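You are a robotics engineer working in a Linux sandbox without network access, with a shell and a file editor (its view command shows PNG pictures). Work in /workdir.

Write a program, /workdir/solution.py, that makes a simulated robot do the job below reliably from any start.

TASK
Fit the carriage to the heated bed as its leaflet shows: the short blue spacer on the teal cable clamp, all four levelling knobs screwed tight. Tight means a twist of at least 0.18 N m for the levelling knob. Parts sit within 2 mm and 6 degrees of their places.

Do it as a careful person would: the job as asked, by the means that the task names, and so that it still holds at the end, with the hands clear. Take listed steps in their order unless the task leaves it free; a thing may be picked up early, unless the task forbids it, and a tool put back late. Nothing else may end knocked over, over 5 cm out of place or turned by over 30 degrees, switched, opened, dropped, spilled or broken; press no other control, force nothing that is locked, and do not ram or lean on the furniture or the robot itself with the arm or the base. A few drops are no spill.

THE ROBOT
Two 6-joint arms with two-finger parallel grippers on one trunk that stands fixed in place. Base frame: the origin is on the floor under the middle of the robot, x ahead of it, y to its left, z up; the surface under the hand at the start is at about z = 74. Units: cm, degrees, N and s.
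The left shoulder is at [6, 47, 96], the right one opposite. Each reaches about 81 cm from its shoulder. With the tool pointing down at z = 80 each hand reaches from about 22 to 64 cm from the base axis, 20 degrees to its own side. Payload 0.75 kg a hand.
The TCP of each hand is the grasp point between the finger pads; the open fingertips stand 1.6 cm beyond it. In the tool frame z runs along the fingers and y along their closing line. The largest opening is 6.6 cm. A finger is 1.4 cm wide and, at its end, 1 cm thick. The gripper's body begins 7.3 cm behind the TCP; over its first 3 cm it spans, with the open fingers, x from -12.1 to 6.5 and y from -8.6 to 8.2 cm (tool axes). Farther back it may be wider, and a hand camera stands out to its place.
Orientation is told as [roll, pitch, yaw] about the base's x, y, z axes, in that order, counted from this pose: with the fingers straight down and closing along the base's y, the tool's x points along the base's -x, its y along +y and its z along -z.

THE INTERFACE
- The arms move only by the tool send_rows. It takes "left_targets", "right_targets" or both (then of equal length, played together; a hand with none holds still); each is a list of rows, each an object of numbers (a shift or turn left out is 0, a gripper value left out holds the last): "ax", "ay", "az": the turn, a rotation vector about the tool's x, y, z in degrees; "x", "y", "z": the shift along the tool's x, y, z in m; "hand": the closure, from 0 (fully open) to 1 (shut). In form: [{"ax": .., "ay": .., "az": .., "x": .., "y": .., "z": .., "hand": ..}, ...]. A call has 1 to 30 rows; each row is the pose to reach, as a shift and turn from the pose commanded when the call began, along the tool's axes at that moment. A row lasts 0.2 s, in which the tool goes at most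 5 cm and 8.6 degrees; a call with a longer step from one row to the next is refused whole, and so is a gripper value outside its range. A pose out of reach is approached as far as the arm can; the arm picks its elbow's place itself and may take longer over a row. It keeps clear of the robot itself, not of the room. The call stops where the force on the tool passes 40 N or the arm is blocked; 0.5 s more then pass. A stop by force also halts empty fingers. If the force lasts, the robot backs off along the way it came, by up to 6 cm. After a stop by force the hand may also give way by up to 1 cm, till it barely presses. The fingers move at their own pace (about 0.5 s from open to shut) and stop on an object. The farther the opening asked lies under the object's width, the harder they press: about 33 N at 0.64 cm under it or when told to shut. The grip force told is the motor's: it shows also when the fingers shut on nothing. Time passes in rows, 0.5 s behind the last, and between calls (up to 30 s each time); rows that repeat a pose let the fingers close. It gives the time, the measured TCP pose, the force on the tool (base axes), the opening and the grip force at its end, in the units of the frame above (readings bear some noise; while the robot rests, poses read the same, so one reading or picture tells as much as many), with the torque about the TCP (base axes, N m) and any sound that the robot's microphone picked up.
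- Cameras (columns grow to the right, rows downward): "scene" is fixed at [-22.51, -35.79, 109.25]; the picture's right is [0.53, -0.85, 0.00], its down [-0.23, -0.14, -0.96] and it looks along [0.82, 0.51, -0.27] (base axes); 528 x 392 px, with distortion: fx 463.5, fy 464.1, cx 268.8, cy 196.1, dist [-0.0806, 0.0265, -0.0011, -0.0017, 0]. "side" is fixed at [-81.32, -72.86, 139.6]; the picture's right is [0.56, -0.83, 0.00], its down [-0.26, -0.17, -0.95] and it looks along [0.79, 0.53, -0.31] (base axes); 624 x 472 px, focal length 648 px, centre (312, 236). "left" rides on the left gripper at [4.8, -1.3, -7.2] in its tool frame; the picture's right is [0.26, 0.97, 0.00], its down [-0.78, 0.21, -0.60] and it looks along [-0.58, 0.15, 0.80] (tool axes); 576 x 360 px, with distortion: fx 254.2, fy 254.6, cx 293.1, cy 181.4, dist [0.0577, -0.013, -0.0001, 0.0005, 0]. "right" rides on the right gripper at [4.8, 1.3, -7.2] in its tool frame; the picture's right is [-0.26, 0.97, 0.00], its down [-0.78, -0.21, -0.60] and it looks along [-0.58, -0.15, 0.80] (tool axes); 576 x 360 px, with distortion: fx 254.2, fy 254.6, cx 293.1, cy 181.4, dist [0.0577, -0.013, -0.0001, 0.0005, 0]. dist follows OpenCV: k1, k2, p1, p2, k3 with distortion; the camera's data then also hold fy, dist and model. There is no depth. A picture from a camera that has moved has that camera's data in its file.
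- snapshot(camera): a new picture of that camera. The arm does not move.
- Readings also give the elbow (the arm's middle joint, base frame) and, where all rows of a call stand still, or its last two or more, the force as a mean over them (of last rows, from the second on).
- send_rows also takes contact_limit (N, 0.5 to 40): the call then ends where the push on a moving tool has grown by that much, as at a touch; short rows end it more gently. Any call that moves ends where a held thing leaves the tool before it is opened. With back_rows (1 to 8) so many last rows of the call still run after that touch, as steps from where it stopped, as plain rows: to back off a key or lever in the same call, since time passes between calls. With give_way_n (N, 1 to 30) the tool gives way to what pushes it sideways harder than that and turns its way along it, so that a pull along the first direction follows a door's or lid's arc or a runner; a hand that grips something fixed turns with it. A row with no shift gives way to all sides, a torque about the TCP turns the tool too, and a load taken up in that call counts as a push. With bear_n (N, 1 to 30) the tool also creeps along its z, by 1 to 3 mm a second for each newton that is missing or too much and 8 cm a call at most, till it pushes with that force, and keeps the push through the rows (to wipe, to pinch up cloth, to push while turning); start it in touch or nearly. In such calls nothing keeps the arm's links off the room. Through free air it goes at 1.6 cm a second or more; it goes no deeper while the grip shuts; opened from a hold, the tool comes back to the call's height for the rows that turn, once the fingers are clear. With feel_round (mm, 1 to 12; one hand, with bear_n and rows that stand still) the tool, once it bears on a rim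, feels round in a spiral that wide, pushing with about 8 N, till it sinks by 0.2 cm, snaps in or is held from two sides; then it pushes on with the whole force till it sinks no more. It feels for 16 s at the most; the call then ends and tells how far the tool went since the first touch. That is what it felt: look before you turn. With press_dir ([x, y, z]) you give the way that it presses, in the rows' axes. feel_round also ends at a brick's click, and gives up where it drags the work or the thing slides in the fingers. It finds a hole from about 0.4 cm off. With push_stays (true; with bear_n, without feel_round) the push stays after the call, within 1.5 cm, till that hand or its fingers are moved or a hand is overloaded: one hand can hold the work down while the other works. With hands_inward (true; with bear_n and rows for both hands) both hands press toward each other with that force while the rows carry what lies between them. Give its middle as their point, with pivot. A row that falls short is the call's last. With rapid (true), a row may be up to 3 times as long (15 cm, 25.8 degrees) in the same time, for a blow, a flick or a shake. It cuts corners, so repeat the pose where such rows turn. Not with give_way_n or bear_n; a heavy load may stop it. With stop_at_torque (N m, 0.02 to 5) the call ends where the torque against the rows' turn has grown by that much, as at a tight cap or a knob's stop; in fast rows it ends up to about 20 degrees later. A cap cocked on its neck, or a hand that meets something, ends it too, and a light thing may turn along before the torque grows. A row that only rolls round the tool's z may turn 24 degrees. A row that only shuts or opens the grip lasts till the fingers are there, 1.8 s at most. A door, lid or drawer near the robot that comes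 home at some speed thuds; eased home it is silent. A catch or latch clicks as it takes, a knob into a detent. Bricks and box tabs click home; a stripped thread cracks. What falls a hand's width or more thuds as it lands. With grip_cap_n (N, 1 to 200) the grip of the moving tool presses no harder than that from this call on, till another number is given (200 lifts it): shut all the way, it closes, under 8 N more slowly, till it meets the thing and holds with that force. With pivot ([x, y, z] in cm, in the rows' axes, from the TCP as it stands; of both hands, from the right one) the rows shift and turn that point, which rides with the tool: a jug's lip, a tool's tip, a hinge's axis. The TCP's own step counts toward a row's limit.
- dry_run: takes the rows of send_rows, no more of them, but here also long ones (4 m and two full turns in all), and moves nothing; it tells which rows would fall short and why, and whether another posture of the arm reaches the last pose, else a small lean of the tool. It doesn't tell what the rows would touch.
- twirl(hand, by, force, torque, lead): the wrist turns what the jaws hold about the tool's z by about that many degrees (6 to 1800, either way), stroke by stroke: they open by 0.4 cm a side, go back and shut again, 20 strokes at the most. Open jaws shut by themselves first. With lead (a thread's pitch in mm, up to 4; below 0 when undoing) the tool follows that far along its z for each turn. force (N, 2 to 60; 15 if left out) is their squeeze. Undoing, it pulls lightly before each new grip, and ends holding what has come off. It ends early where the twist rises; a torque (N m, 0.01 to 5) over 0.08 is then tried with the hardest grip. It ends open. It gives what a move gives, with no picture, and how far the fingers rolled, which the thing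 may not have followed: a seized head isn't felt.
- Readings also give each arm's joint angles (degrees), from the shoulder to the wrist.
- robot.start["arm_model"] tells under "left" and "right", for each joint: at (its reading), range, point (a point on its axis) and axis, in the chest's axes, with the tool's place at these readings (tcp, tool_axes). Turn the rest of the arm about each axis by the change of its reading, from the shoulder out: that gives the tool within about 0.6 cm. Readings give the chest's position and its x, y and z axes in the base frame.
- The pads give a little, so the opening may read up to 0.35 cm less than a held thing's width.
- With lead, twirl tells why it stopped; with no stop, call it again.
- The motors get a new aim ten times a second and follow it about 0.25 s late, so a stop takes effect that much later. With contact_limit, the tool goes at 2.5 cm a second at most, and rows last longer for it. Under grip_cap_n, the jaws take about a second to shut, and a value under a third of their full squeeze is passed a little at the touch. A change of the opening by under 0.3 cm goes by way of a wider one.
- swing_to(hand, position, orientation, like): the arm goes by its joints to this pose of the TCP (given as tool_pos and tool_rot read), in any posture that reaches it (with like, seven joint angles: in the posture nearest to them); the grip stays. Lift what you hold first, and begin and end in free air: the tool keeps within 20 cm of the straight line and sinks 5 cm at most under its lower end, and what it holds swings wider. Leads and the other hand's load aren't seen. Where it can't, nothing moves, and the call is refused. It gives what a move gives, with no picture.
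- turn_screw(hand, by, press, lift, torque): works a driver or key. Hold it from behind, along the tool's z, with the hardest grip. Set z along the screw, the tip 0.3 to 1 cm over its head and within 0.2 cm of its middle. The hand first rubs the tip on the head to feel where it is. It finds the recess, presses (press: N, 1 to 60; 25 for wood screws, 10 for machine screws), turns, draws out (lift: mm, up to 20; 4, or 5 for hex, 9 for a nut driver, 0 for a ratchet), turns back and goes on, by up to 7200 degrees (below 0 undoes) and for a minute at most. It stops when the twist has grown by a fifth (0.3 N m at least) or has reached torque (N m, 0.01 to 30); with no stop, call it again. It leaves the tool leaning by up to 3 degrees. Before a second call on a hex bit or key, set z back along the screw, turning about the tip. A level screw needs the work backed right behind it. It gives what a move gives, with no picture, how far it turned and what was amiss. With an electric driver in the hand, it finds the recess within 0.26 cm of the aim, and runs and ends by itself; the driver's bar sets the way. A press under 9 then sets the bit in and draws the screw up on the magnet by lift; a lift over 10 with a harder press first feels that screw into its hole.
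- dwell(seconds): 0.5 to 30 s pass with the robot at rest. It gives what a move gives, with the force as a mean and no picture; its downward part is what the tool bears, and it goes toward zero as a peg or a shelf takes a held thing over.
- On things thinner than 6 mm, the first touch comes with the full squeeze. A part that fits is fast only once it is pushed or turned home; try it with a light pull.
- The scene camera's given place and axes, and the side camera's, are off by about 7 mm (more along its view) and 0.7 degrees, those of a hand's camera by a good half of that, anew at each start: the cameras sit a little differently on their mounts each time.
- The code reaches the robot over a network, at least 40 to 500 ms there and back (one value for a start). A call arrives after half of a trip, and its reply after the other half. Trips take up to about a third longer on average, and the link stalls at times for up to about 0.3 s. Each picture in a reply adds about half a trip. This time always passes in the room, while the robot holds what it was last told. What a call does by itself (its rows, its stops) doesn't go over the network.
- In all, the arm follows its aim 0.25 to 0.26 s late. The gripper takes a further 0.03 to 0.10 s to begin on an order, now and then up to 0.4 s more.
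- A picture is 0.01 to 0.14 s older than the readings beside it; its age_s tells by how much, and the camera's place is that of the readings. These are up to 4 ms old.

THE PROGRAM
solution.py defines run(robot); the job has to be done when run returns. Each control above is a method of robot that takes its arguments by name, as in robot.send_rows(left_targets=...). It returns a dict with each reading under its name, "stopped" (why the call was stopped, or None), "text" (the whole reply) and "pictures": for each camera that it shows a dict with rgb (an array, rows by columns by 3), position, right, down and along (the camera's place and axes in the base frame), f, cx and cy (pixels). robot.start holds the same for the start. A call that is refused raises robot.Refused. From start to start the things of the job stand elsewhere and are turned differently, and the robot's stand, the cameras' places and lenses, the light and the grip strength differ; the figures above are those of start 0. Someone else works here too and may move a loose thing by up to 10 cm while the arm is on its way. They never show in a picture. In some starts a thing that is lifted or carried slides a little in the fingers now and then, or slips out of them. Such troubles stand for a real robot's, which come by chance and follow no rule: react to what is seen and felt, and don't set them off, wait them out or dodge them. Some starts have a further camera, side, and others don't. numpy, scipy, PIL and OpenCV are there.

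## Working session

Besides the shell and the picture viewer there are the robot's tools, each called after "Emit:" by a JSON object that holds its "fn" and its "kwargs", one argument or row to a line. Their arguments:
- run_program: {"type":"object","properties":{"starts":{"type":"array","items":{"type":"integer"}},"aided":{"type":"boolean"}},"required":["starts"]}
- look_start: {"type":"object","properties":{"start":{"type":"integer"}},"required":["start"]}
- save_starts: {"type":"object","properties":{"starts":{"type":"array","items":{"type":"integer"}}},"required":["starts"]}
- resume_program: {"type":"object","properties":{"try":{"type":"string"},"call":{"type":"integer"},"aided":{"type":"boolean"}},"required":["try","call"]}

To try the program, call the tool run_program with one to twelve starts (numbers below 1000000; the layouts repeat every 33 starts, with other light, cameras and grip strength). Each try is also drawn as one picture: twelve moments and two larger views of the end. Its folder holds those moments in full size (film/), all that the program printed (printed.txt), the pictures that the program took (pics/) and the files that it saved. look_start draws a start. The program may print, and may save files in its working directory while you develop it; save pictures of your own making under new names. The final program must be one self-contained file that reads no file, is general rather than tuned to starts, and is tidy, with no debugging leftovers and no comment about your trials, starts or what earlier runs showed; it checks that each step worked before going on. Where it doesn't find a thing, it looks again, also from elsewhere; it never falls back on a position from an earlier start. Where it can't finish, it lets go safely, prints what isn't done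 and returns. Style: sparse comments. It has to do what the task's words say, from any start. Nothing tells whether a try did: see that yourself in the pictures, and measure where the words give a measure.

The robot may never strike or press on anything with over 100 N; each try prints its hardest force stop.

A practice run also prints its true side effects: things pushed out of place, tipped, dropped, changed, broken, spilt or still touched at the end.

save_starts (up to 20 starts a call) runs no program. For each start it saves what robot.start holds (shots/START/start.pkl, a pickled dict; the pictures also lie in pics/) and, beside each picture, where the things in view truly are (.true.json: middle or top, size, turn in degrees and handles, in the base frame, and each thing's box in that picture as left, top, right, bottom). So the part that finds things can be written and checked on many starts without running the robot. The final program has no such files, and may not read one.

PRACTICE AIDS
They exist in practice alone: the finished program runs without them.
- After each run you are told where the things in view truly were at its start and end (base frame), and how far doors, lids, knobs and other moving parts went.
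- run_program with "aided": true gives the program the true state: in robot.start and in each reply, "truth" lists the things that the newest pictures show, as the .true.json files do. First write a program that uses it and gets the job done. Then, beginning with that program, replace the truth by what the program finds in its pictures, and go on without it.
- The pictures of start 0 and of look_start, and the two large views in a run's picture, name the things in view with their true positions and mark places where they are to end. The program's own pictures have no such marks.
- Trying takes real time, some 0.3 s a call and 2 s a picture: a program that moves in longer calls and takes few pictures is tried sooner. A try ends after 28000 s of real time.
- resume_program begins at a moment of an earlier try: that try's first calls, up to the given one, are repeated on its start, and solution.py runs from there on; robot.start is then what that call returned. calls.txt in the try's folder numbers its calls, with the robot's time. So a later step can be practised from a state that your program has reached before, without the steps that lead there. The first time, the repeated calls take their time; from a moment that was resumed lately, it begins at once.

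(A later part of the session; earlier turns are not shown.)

```bash
cd /workdir && ls && wc -l src/*.py dev/*.py && cat src/a_geom.py src/b_view.py
```

```text
dev
pics
runs
shots
solution.py
src
start0
tmp
   106 src/a_geom.py
   187 src/b_view.py
   129 src/c_models.py
   238 src/c_parts.py
   278 src/d_arm.py
   119 src/e_rig.py
    88 src/f_room.py
   253 src/g_job.py
   403 src/h_job.py
    64 dev/ana.py
    12 dev/build.py
    34 dev/common.py
     5 dev/ed.py
    31 dev/exp1.py
    10 dev/exp10.py
    32 dev/exp2.py
    25 dev/exp3.py
    41 dev/exp4.py
    21 dev/exp5.py
    40 dev/exp6.py
    48 dev/exp7.py
    10 dev/exp8.py
    12 dev/exp9.py
    34 dev/exp_seek.py
    38 dev/fits.py
    42 dev/lib0.py
    30 dev/log.py
    10 dev/main.py
    15 dev/mont.py
    62 dev/note.py
    43 dev/replay.py
    15 dev/rerun.py
  1865 dev/sol.py
  4340 total
"""Fit the carriage to the heated bed: spacers, carriage, levelling knobs.

Lengths are in cm. Poses are 4x4 matrices; a twist is a shift followed by a
rotation vector in radians. The heated bed is the yardstick: each picture of it
refines both its place and the joint errors of the arm that took the picture.
"""
import copy

import cv2
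import numpy as np
from scipy.spatial.transform import Rotation

DEG = np.pi / 180
UP = np.array([0.0, 0.0, 1.0])
TOOL_DOWN = np.diag([-1.0, 1.0, -1.0])


# ---------------------------------------------------------------- geometry

def norm(v):
    return np.linalg.norm(v, axis=-1)


def unit(v):
    v = np.asarray(v, float)
    return v / np.maximum(norm(v), 1e-9)[..., None]


def wrap(angle, period=360.0):
    return (angle + period / 2) % period - period / 2


def heading(v):
    return np.arctan2(v[1], v[0]) / DEG


def level(angle):
    return np.array([np.cos(angle * DEG), np.sin(angle * DEG), 0.0])


def turn(axis, degrees):
    return Rotation.from_rotvec(unit(axis) * degrees * DEG).as_matrix()


def swing(a, b):
    """The smallest rotation that takes direction a to direction b."""
    return turn(np.cross(a, b), between(a, b))


def between(a, b):
    return np.arctan2(norm(np.cross(a, b)), np.dot(a, b)) / DEG


def pose(position=(0, 0, 0), rotation=None):
    T = np.eye(4)
    T[:3, 3] = position
    if rotation is not None:
        u, _, v = np.linalg.svd(rotation)
        T[:3, :3] = u @ v
    return T


def upright(position, yaw):
    """A tool pose with the fingers down; the hand's camera faces along `yaw`."""
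    return pose(position, turn(UP, yaw) @ TOOL_DOWN)


def inverse(T):
    return np.linalg.inv(T)


def carry(T, points):
    return np.asarray(points, float) @ T[:3, :3].T + T[:3, 3]


def shifted(T, shift):
    return pose(shift) @ T


def from_twist(x):
    return pose(x[:3], Rotation.from_rotvec(x[3:]).as_matrix())


def to_twist(T):
    return np.r_[T[:3, 3], Rotation.from_matrix(T[:3, :3]).as_rotvec()]


def difference(goal, now):
    """Shift and turn from one pose to another, in base axes."""
    spin = Rotation.from_matrix(goal[:3, :3] @ now[:3, :3].T).as_rotvec()
    return np.r_[goal[:3, 3] - now[:3, 3], spin]


def spread(shift, degrees):
    """Covariance of a twist from its standard deviations."""
    return np.diag(np.r_[np.ones(3) * shift, np.ones(3) * degrees * DEG] ** 2)


def ramp(x, low, high):
    return np.clip((x - low) / (high - low), 0, 1)


def grid(*axes):
    return np.stack(np.meshgrid(*axes, indexing="ij"), -1).reshape(-1, len(axes))


# ---------------------------------------------------------------- pictures

def sample(image, uv):
    flat = np.clip(uv.reshape(-1, 2), -1e4, 1e4).astype(np.float32)
    grid = np.r_[flat, np.zeros((512 - len(flat) % 512, 2), np.float32)].reshape(-1, 512, 2)
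    out = cv2.remap(image, grid, None, cv2.INTER_LINEAR, borderMode=cv2.BORDER_REPLICATE)
    depth = image.shape[2:]
    return out.reshape((-1,) + depth)[:len(flat)].reshape(uv.shape[:-1] + depth)


def shares(rgb):
    return np.moveaxis(rgb / (rgb.sum(-1, keepdims=True) + 30), -1, 0)


class View:
    """One picture. Points are given in the camera's own frame."""

    def __init__(self, picture, gains=1.0):
        self.rgb = (picture["rgb"] * np.float32(gains)).astype(np.float32)
        self.focal = np.array([picture["f"], picture.get("fy", picture["f"])])
        self.centre = np.array([picture["cx"], picture["cy"]])
        self.dist = np.array(picture.get("dist", np.zeros(5)), float)
        self.uncover()

    @property
    def smooth(self):
        return cv2.GaussianBlur(self.rgb, (0, 0), 0.9)

    def uncover(self):
        self.free = np.zeros(self.rgb.shape[:2], np.float32)
        self.free[3:-3, 3:-3] = 1

    def project(self, points):
        xy = np.clip(points[..., :2] / np.maximum(points[..., 2:], 0.1), -1.6, 1.6)
        x, y = xy[..., 0], xy[..., 1]
        k1, k2, p1, p2, k3 = self.dist
        r = x * x + y * y
        g = 1 + r * (k1 + r * (k2 + r * k3))
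        u = x * g + 2 * p1 * x * y + p2 * (r + 2 * x * x)
        v = y * g + 2 * p2 * x * y + p1 * (r + 2 * y * y)
        return np.stack([u, v], -1) * self.focal + self.centre

    def rays(self, uv):
        flat = ((np.reshape(uv, (-1, 2)) - self.centre) / self.focal)[:, None]
        xy = cv2.undistortPoints(flat, np.eye(3), self.dist)[:, 0]
        return np.c_[xy, np.ones(len(xy))]

    def on_level(self, uv, height):
        """Base-frame points where the pixels' rays meet a level plane."""
        rays = self.rays(uv) @ self.camera[:3, :3].T
        eye = self.camera[:3, 3]
        return eye + rays * ((height - eye[2]) / np.minimum(rays[:, 2], -1e-3))[:, None]

    def pixels(self, points):
        return self.project(carry(inverse(self.camera), points))

    def sees(self, uv):
        return sample(self.free, uv) > 0.99

    def hide(self, T, hulls):
        self.free = self.free.copy()
        for points in hulls:
            hull = cv2.convexHull(self.project(carry(T, points)).round().astype(np.int32))
            cv2.fillConvexPoly(self.free, hull, 0)
            cv2.polylines(self.free, [hull], True, 0, 6)


PATTERN_CELLS = grid(*[np.arange(-15, 15.1, 0.5)] * 2, [0])


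def matches(view, layers, patterns, around, yaws):
    """The three level poses at which the patterns best match the picture's layers."""
    xs, ys = (c + np.arange(-36, 36, 0.5) for c in around[:2])
    uv = view.pixels(grid(xs, ys, [around[2]]))
    ground = (sample(np.float32(layers), uv) * view.sees(uv)[:, None]).reshape(len(xs), len(ys), -1)
    found = []
    for yaw in yaws:
        spin = cv2.getRotationMatrix2D((30, 30), yaw, 1)
        kernels = [cv2.warpAffine(np.float32(p).reshape(61, 61), spin, (61, 61)) for p in patterns]
        score = sum(cv2.filter2D(ground[..., k], -1, kernel, borderType=0) for k, kernel in enumerate(kernels))
        i, j = np.unravel_index(score.argmax(), score.shape)
        found.append((score[i, j], pose((xs[i], ys[j], around[2]), turn(UP, yaw))))
    return [T for _, T in sorted(found, key=lambda f: -f[0])[:3]]


class Edges:
    """Sample points on a thing's edges: place, direction and the way out."""

    def __init__(self, points, along, out, test):
        self.points = np.asarray(points, float)
        self.along = np.broadcast_to(np.asarray(along, float), self.points.shape)
        self.out = np.broadcast_to(np.asarray(out, float), self.points.shape)
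        self.test = test

    def only(self, keep):
        return Edges(self.points[keep], self.along[keep], self.out[keep], self.test)

    def drawn(self, view, T):
        uv = view.project(carry(T, self.points))
        tangent = unit(view.project(carry(T, self.points + 0.01 * self.along)) - uv)
        normal = tangent[:, ::-1] * [1, -1]
        out = view.project(carry(T, self.points + 0.01 * self.out)) - uv
        return uv, normal * np.where((out * normal).sum(1) < 0, -1, 1)[:, None]

    def measure(self, view, T, reach):
        """Points in view, the pixels found for them, their normals and which were found."""
        uv, normal = self.drawn(view, T)
        seen = view.sees(uv)
        uv, normal = uv[seen], normal[seen]
        steps = np.arange(-reach - 3, reach + 3.01, 0.5)
        line = uv[:, None] + steps[:, None] * normal[:, None]
        across = (normal[:, ::-1] * [1, -1])[:, None]
        colour = sum(sample(view.rgb, line + s * across) for s in (-1, 0, 1)) / 3
        slope = norm(colour[:, 7:-5] - colour[:, 5:-7])
        score = slope * self.test(colour[:, 1:-11], colour[:, 11:-1])
        score[:, 1:-1] *= (slope[:, 1:-1] >= slope[:, 2:]) & (slope[:, 1:-1] >= slope[:, :-2])
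        score *= np.exp(-0.7 * (steps[6:-6] / reach) ** 2)
        i, k = np.arange(len(uv)), score[:, 1:-1].argmax(1) + 1
        a, b, c = slope[i, k - 1], slope[i, k], slope[i, k + 1]
        offset = steps[k + 6] + 0.25 * np.clip((a - c) / np.minimum(a - 2 * b + c, -1e-6), -1, 1)
        found = uv + offset[:, None] * normal
        return self.points[seen], found, normal, (score[i, k] > 2.5) & view.sees(found)


def segment(a, b, out, test, step):
    a, b = np.array(a, float), np.array(b, float)
    count = max(2, int(norm(b - a) / step))
    share = (np.arange(count)[:, None] + 1) / (count + 1)
    return Edges(a + share * (b - a), unit(b - a), out, test)


def circle(centre, radius, test, count, inward=False):
    a = (np.arange(count) + 0.5) * 2 * np.pi / count
    out = np.c_[np.cos(a), np.sin(a), 0 * a]
    return Edges(centre + radius * out, np.cross(UP, out), -out if inward else out, test)


def rectangle(x0, x1, y0, y1, z, test, step):
    corners = np.array([[x0, y0, z], [x1, y0, z], [x1, y1, z], [x0, y1, z]], float)
    return joined([segment(a, b, np.cross(unit(b - a), UP), test, step)
                   for a, b in zip(corners, np.roll(corners, -1, 0))])


def joined(edges):
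    fields = [np.concatenate([getattr(e, f) for e in edges]) for f in ("points", "along", "out")]
    return Edges(*fields, edges[0].test)


def facing(edges, eye):
    return ((eye - edges.points) * edges.out).sum(1) > 0


def outline(edges, eye, depth):
    """Top edges of a slab, moved to its foot where the side shows."""
    drop = np.outer(facing(edges, eye) * depth, UP)
    return Edges(edges.points - drop, edges.along, edges.out, edges.test)


class Fit:
    """Pose of a thing in a view, fitted to the edges of its model.

    `frame` is the working frame's pose for the camera; `model(eye, reach)` lists the
    edges to be seen from `eye`; `doubt` is the covariance of the guess, as a twist in
    the thing's frame; `reaches` are the search ranges of the rounds, in pixels.
    """

    def __init__(self, view, frame, model, guess, doubt, reaches):
        prior = np.linalg.inv(doubt)
        self.twist = np.zeros(6)
        for reach in reaches:
            T = frame @ guess @ from_twist(self.twist)
            marks = [edges.measure(view, T, reach) for edges in model(inverse(T)[:3, 3], reach)]
            points, found, normal, good = (np.concatenate(field) for field in zip(*marks))
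            self.marks = points, found, normal, good  #D
            nudged = [frame @ guess @ from_twist(self.twist + d) for d in 1e-4 * np.eye(6)]
            now, *moved = [(view.project(carry(U, points)) * normal).sum(1) for U in [T] + nudged]
            slope, error = (np.array(moved) - now).T / 1e-4, (found * normal).sum(1) - now
            for _ in range(4):
                soft = 0.25 * reach
                weight = good / (1 + (error / soft) ** 2) / max(1.0, soft) ** 2
                total = prior + slope.T @ (slope * weight[:, None])
                step = np.linalg.solve(total, slope.T @ (weight * error) - prior @ self.twist)
                self.twist, error = self.twist + step, error - slope @ step
        self.pose = guess @ from_twist(self.twist)
        self.doubt = np.linalg.inv(total)
        self.hits = int((good & (np.abs(error) < 1.0)).sum())
        self.share = self.hits / max(15, len(error))
```

```bash
cd /workdir && cat src/c_models.py src/c_parts.py
```

```text
# ---------------------------------------------------------------- the fingers

TIP, TIP_X = 1.6, 0.39


def darker(inside, outside):
    return ramp(outside.sum(-1) - inside.sum(-1), 15, 60)


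def finger_edges(gap):
    edges = []
    for side in (-1, 1):
        front, back = (np.array([TIP_X + x, side * gap / 2, TIP]) for x in (0.53, -0.53))
        edges += [segment(front, back, (0, -side, 0.3), darker, 0.17),
                  segment(front, front + (0.59, side * 1.34, -3), (1, 0, 1), darker, 0.25),
                  segment(back, back + (-0.8, side * 0.15, -3), (-1, -side, 0), darker, 0.25)]
    return joined(edges)


def finger_hulls(gap):
    point = [(x, 0, TIP) for x in (-0.14, 0.92)] + [(x, y, -3.9) for x in (-1.7, 2.0) for y in (0, 2.5)]
    root = [(x, y, z) for x, z in ((2.45, -3.4), (-2.2, -3.4), (2.9, -6.0), (-2.2, -7.0)) for y in (0.0, 2.6)]
    return [(np.array(part) + (0, gap / 2, 0)) * (1, side, 1) for part in (point, root) for side in (-1, 1)]


def nominal_mount(sign):
    axes = [[0.256 * sign, 0.9665, 0], [-0.776, 0.2055 * sign, -0.5965], [-0.5765, 0.153 * sign, 0.8025]]
    return pose((4.8, -1.3 * sign, -7.2), np.transpose(axes))


# ---------------------------------------------------------------- the heated bed

PLATE_HALF = 9.01
SCREWS = np.array([[6, 7.2, 0], [6, -7.2, 0], [-6, -7.2, 0], [-6, 7.2, 0]])
SCREW_TOP, CLAMP_TOP, SPACER_TOP, DECK = 2.85, 0.6, 1.8, 2.2
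TRACE_PITCH = 0.7231


def plate_test(inside, outside):
    (ri, gi, bi), (ro, go, bo) = shares(inside), shares(outside)
    plain = ramp(np.abs(ri - gi), 0.07, 0.04) * ramp(np.abs(ro - go), 0.1, 0.06)
    return plain * ramp((ro - bo) - (ri - bi), 0.015, 0.045)


def patch_test(inside, outside):
    (ri, _, bi), (ro, _, bo) = shares(inside), shares(outside)
    return ramp((ri - bi) - (ro - bo), 0.04, 0.1) * ramp(ro - bo, 0.15, 0.08)


def clamp_test(inside, outside):
    (ri, gi, _), (ro, go, _) = shares(inside), shares(outside)
    return ramp(gi - ri, 0.04, 0.09) * np.maximum(ramp(go - ro, 0.1, 0.05), darker(outside, inside))


def plug_test(inside, outside):
    (ri, gi, bi), (ro, go, bo) = shares(inside), shares(outside)
    yellow = ramp(gi - bi, 0.12, 0.2) * ramp(ri - gi, 0.16, 0.1) * ramp(ri - gi, -0.05, -0.02)
    return yellow * np.maximum(ramp(np.minimum(ro, go) - bo, 0.18, 0.12), darker(outside, inside))


class Traces(Edges):
    """The heater's bright tracks, measured by the phase of their pattern."""

    def measure(self, view, T, reach):
        phase = np.linspace(-2 * np.pi, 2 * np.pi, 24, endpoint=False) + np.pi / 12
        step = self.out[:, None] * (phase * TRACE_PITCH / (2 * np.pi))[:, None]
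        line = view.project(carry(T, self.points[:, None] + step))
        seen = view.sees(line).all(1) & (norm(line[:, 0] - line[:, -1]) > 13)
        points, out = self.points[seen], self.out[seen]
        strip = points[:, None] + step[seen]
        grey = sum(sample(view.rgb, view.project(carry(T, strip + s * self.along[seen][:, None]))).mean(-1)
                   for s in (-0.2, -0.1, 0, 0.1, 0.2)) / 5
        basis = np.c_[np.cos(phase), np.sin(phase), phase ** 0, phase, phase ** 2]
        terms = grey @ np.linalg.pinv(basis).T
        size, rest = np.hypot(terms[:, 0], terms[:, 1]), (grey - terms @ basis.T).std(1)
        shift = np.arctan2(terms[:, 1], terms[:, 0]) * TRACE_PITCH / (2 * np.pi)
        found = view.project(carry(T, points + out * shift[:, None]))
        normal = self.only(seen).drawn(view, T)[1]
        return points, found, normal, (size > 1.5) & (size > 1.8 * rest) & (size < 30)


def unhidden(edges, eye, covers):
    """Drops points whose line of sight passes through (height, test) covers."""
    keep = np.ones(len(edges.points), bool)
    for height, covered in covers:
        rise = (height - edges.points[:, 2:]) / np.maximum(eye[2] - edges.points[:, 2:], 0.1)
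        keep &= ~(covered((edges.points + rise * (eye - edges.points))[:, :2]) & (rise[:, 0] > 0.01))
    return type(edges)(edges.points[keep], edges.along[keep], edges.out[keep], edges.test)


def box_cover(x0, x1, y0, y1):
    return lambda p: (p[:, 0] > x0) & (p[:, 0] < x1) & (p[:, 1] > y0) & (p[:, 1] < y1)


def disc_cover(centre, radius):
    return lambda p: norm(p - centre[:2]) < radius


def bed_model(covers=()):
    plate = rectangle(-PLATE_HALF, PLATE_HALF, -PLATE_HALF, PLATE_HALF, 0, plate_test, 0.35)
    blocks = [rectangle(-0.9, 0.9, -1.2, 1.2, 0.02, patch_test, 0.25),
              rectangle(4.8, 9.8, 6.01, 8.39, CLAMP_TOP, clamp_test, 0.25),
              rectangle(8.2, 9.75, 6.3, 8.1, 1.42, plug_test, 0.25)]
    blocks[1] = blocks[1].only(blocks[1].points[:, 0] < 8)
    grid = np.array([[x, -7.62 + k * TRACE_PITCH, 0] for k in range(1, 21) for x in np.arange(-6.4, 7.3, 0.8)])
    grid = grid[(np.abs(grid[:, 0]) > 1.3) | (np.abs(grid[:, 1]) > 2.1)]
    traces = Traces(grid, (1, 0, 0), (0, 1, 0), None)
    clamp = [(z, box_cover(4.5, 10.1, 5.7, 8.7)) for z in (0.2, CLAMP_TOP)]
    covers = list(covers) + [(1.4, box_cover(8, 10, 6.1, 8.3))]

    def model(eye, reach):
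        sharp = ((eye - plate.points) * plate.out).sum(1) < (0.25 if reach < 5 else 5) * eye[2]
        low = [outline(plate.only(sharp), eye, 0.1)] + [traces] * (reach < 3)
        return [unhidden(e, eye, covers + clamp) for e in low] + [unhidden(e, eye, covers) for e in blocks]

    return model


def bed_guesses(view, around):
    """Likely poses of the bed: a grey square with a teal clamp in one corner."""
    red, green, blue = shares(view.smooth)
    layers = np.dstack([ramp(red - blue, 0.075, 0.045) * 2 - 1, ramp(green - red, 0.04, 0.09)])
    x, y, _ = PATTERN_CELLS.T
    size = np.maximum(np.abs(x), np.abs(y))
    square = np.where(size < 9, np.where(size > 7.5, 1, 0.1), -1.0 * (size < 10.5))
    clamp = 12.0 * ((np.abs(x - 6.8) < 2.5) & (np.abs(y - 7.2) < 1.5))
    return matches(view, layers, (square, clamp), around, range(-60, 61, 4))


# ---------------------------------------------------------------- the parts

def block(T, x, y, top, rounding=0.0):
    """An obstacle: all that lies under a rounded rectangle in frame T."""
    return inverse(T @ pose((np.mean(x), np.mean(y), top))), np.array([np.ptp(x), np.ptp(y)]) / 2, rounding


def leaned(lean):
    """The tool's axes on an upright part; a positive lean lowers the camera's side."""
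    return TOOL_DOWN @ turn((0, 1, 0), -lean)


def lean_of(held):
    return np.arctan2(-held[0, 2], -held[2, 2]) / DEG


class Spacer:
    """A round part. Its frame sits at its middle, with z along its bore."""

    SPINS = range(0, 360, 15)
    LEANS = (0, 10, -10, 18, -18, 26, -26, 32, -32, 38, -40, 44, 50, -50, 58, -58, 66, 122, -122, 130, -130)

    def __init__(self, name, radius, height, seat, hue, hue_width):
        self.name, self.radius, self.height, self.seat = name, radius, height, seat
        self.hue, self.hue_width = hue, hue_width
        self.width, self.opening = 2 * radius, 2 * radius + 1.6
        self.hulls = [np.concatenate([circle(s * height / 2 * UP, radius, None, 12).points for s in (-1, 1)])]

    def rise(self, axis):
        """Height of the middle above the lowest point."""
        return self.height / 2 * abs(axis[2]) + self.radius * norm(axis[:2])

    def blocks(self, T):
        radius = self.radius + 0.3 * norm(T[:2, 2])
        return [block(pose(T[:3, 3]), (0, 0), (0, 0), self.rise(T[:3, 2]), radius)]

    def grip(self, lean, slant):
        """Where the part's middle is to lie in the tool's frame."""
        depth = (self.height / 2 - 0.27 - 0.65 * np.sin(slant * DEG)) / np.cos(slant * DEG)
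        return np.array([TIP_X, 0, TIP - min(depth, 0.6)])

    def settled(self, T):
        """The pose as it must be at rest, with a level y axis."""
        axis = T[:3, 2] * np.sign(T[2, 2])
        slope = 0 if axis[2] > 0.85 else 90 if axis[2] < 0.3 else between(axis, UP)
        return pose(T[:3, 3], turn(UP, heading(axis) * (slope > 0)) @ turn((0, 1, 0), slope))

    def squared(self, held):
        """The pose in the tool's frame as the pads square it."""
        return pose(held[:3, 3], leaned(wrap(lean_of(held), 180)).T)

    def postures(self):
        return [np.eye(3)] + [turn(UP, a) @ turn((0, 1, 0), 90) for a in range(0, 180, 30)]

    def tint(self, rgb):
        hsv = cv2.cvtColor(np.float32(rgb).reshape(-1, 1, 3), cv2.COLOR_RGB2HSV) if rgb.size else rgb
        hue, saturation, value = np.moveaxis(hsv.reshape(rgb.shape), -1, 0)
        near = ramp(np.abs(wrap(hue - self.hue)), self.hue_width + 3, self.hue_width)
        return near * ramp(saturation, 0.42, 0.52) * ramp(value, 25, 45)

    def spots(self, view, locate):
        """Places of the patches with this part's colour and about its size; `locate` maps pixels to places."""
        mask = np.uint8(self.tint(view.smooth) * view.free > 0.5)
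        _, _, stats, centres = cv2.connectedComponentsWithStats(mask)
        if len(centres) < 2:
            return []
        points = locate(centres[1:])
        depth = carry(inverse(view.camera), points)[:, 2]
        size = stats[1:, 4] * (depth / view.focal[0]) ** 2 / (self.radius * (2 * self.radius + self.height))
        return list(points[(size > 0.4) & (size < 2.4) & (stats[1:, 4] > 12)])

    def outer_test(self, inside, outside):
        return self.tint(inside) * (1 - self.tint(outside))

    def face_test(self, inside, outside):
        return self.tint(inside) * np.maximum(1 - self.tint(outside), darker(outside, inside))

    def bore_test(self, inside, outside):
        return self.tint(inside) * darker(outside, inside)

    def model(self, eye, reach):
        top = np.copysign(self.height / 2, eye[2])
        rim, foot = (circle(z * UP, self.radius, self.outer_test, 36) for z in (top, -top))
        edges = [rim.only(facing(rim, eye) != (abs(eye[2]) > abs(top))), foot.only(facing(foot, eye))]
        if abs(eye[2]) > 0.5 * norm(eye) and reach < 5:
            edges.append(circle(top * UP, 0.26, self.bore_test, 16, inward=True))
        aside = np.arccos(min(1, self.radius / max(norm(eye[:2]), 1e-6))) / DEG
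        outs = [level(heading(eye) + s * aside) for s in (-1, 1) if aside > 65]
        return edges + [segment(self.radius * o + top * UP, self.radius * o - top * UP, o, self.outer_test, 0.2)
                        for o in outs]

    def fit(self, view, frame, guess, doubt):
        return Fit(view, frame, self.model, guess, doubt, (12, 8, 5, 3, 2, 2))


class Knob(Spacer):
    TEETH = 14

    def grip(self, lean, slant):
        return super().grip(lean, slant) * (lean != 0, 1, 1) + (0, 0, 0.1)

    def settled(self, T):
        slope = between(T[:3, 2], UP)
        slope *= slope > 6
        return pose(T[:3, 3], turn(UP, heading(T[:3, 2]) * (slope > 0)) @ turn((0, 1, 0), slope))

    def postures(self):
        return [np.eye(3)] + [turn(level(a), 28) for a in range(0, 360, 90)]

    def teeth(self, radius, phase):
        angles = (np.arange(self.TEETH)[:, None] + phase + (-0.09, 0.09)).ravel() * 360 / self.TEETH
        out = np.array([level(a) for a in angles])
        return Edges(radius * out + self.height / 2 * UP, np.cross(UP, out), out, self.face_test)

    def flanks(self):
        sides = np.tile([-1, 1], self.TEETH)
        out = np.array([level(a) for a in (np.arange(2 * self.TEETH) // 2 + 0.25 * sides) * 360 / self.TEETH])
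        ahead = np.cross(UP, out) * sides[:, None]
        return Edges(1.9 * out + self.height / 2 * UP, out - 0.7 * ahead, ahead + 0.7 * out, self.face_test)

    def model(self, eye, reach):
        top = self.height / 2
        ring = circle(top * UP, 0.41, self.outer_test, 20, inward=True)
        if reach > 3:
            rim, foot = (circle(z * UP, r, self.outer_test, 42) for z, r in ((top, 1.9), (top - 1.1, 1.95)))
            return [rim.only(~facing(rim, eye)), foot.only(facing(foot, eye)), ring]
        return [self.teeth(2.0, 0), self.teeth(1.8, 0.5), self.flanks(), ring]

    def fit(self, view, frame, guess, doubt):
        rough = Fit(view, frame, self.model, guess, doubt, (18, 12, 8, 5, 4))
        doubt = 4 * rough.doubt * np.outer(*[np.arange(6) < 5] * 2) + spread(0.1, [2, 2, 5])
        spins = [pose(rotation=turn(UP, k * 120 / self.TEETH)) for k in range(3)]
        return max((Fit(view, frame, self.model, rough.pose @ spin, doubt, (3, 2, 2)) for spin in spins),
                   key=lambda fit: fit.share)


ARM_HALF, SPINE_HALF = 1.1, 2.5
BLOCK = np.array([2.15, 1.38, 0.9])


def metal_test(inside, outside):
    (ri, _, bi), (ro, _, bo) = shares(inside), shares(outside)
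    plain = ramp(np.abs(ri - bi), 0.075, 0.05) * ramp(inside.sum(-1), 150, 220)
    return plain * np.maximum(ramp((ro - bo) - (ri - bi), 0.015, 0.04), darker(outside, inside))


def block_test(inside, outside):
    return darker(inside, outside) * ramp(inside.sum(-1), 380, 300)


def carriage_cover(margin):
    def covered(p):
        x, y = np.abs(p.T)
        arm = np.hypot(x - 6, np.maximum(y - 7.2, 0)) < ARM_HALF + margin
        return arm | ((x < 6) & (y < SPINE_HALF + margin))
    return covered


def block_covers(middle):
    return [(middle + z * BLOCK[2], box_cover(-2.45, 2.45, -1.65, 1.65)) for z in (-0.4, 0.2, 1)]


def carriage_model(middle):
    """The carriage's edges, with the middle of its belt block at the given height."""
    lines, holes, deck = [], [], (middle - BLOCK[2]) * UP
    for screw in SCREWS:
        flip = np.sign(screw)
        lines += [segment(flip * a + deck, flip * b + deck, flip * out, metal_test, 0.35) for a, b, out in (
            ((6 + ARM_HALF, 0, 0), (6 + ARM_HALF, 7.2, 0), (1, 0, 0)),
            ((6 - ARM_HALF, SPINE_HALF + 0.5, 0), (6 - ARM_HALF, 7.2, 0), (-1, 0, 0)),
            ((0, SPINE_HALF, 0), (5.5 - ARM_HALF, SPINE_HALF, 0), (0, 1, 0)))]
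        end = circle(screw + deck, ARM_HALF, metal_test, 20)
        lines.append(end.only(end.out[:, 1] * flip[1] > 0))
    plate = joined(lines)
    top = rectangle(-BLOCK[0], BLOCK[0], -BLOCK[1], BLOCK[1], middle + BLOCK[2], block_test, 0.3)
    return lambda eye, reach: [unhidden(plate, eye, block_covers(middle)), outline(top, eye, 2 * BLOCK[2])]


def assembled_model():
    deck = [(z, carriage_cover(0.25)) for z in (SPACER_TOP, DECK)]
    bed, carriage = bed_model(deck + block_covers(DECK + BLOCK[2])), carriage_model(DECK + BLOCK[2])
    return lambda eye, reach: bed(eye, reach) + carriage(eye, reach)


class Carriage:
    """Held by its belt block, where its frame sits; x runs along the spine."""

    SPINS, LEANS = (90, 270), (-34, -28, -20, -10, 0, 10, 20, 28, 35)
    SLABS = [((-7.1, -4.9), (-8.3, 8.3)), ((4.9, 7.1), (-8.3, 8.3)), ((-5.5, 5.5), (-SPINE_HALF, SPINE_HALF))]
    name, width, opening, height = "carriage", 2 * BLOCK[0], 6.2, 2 * BLOCK[2]
    grip = Spacer.grip

    def __init__(self):
        self.model = carriage_model(0)
        self.hulls = [grid(x, y, (SPACER_TOP - DECK - BLOCK[2], -BLOCK[2])) for x, y in self.SLABS]
        self.hulls.append(grid(*np.outer(BLOCK, (-1, 1))))

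    def blocks(self, T):
        slabs = [block(T, x, y, -BLOCK[2]) for x, y in self.SLABS]
        return slabs + [block(T, *np.outer(BLOCK[:2], (-1, 1)), BLOCK[2])]

    def settled(self, T):
        return T

    squared = settled

    def fit(self, view, frame, guess, doubt):
        return Fit(view, frame, self.model, guess, doubt, (18, 12, 8, 5, 3, 2, 2))

    def guesses(self, view, around):
        """Likely poses: a bright H with a dark block in its middle."""
        red, _, blue = shares(view.smooth)
        light = np.log(view.smooth.mean(2) + 20)
        layers = np.dstack([ramp(red - blue, 0.075, 0.045), light - np.median(light[view.free > 0])])
        x, y = np.abs(PATTERN_CELLS[:, :2].T)
        metal, halo = carriage_cover(0)(PATTERN_CELLS[:, :2]), carriage_cover(1.5)(PATTERN_CELLS[:, :2])
        dark = (x < BLOCK[0]) & (y < BLOCK[1])
        shape = metal / metal.sum() - (halo & ~metal) / (halo & ~metal).sum()
        bright = shape + (metal & ~dark) / (metal & ~dark).sum() * 0.5 - dark / dark.sum() * 0.5
        return matches(view, layers, (shape, bright), around, range(0, 180, 6))


TALL = Spacer("tall spacer", 0.775, 1.8, 0, 20.5, 5.5)
SHORT = Spacer("short spacer", 0.775, 1.2, CLAMP_TOP, 210, 15)
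KNOB = Knob("levelling knob", 2.0, 1.5, DECK, 2, 10)
CARRIAGE = Carriage()
COUNTS = {TALL: 3, SHORT: 1, CARRIAGE: 1, KNOB: 4}


class Thing:
    def __init__(self, kind, T):
        self.kind, self.pose = kind, T
        self.range = 99  # how far off the picture was that gave the pose
        self.tight = kind is not KNOB

    @property
    def place(self):
        return self.pose[:3, 3]
```

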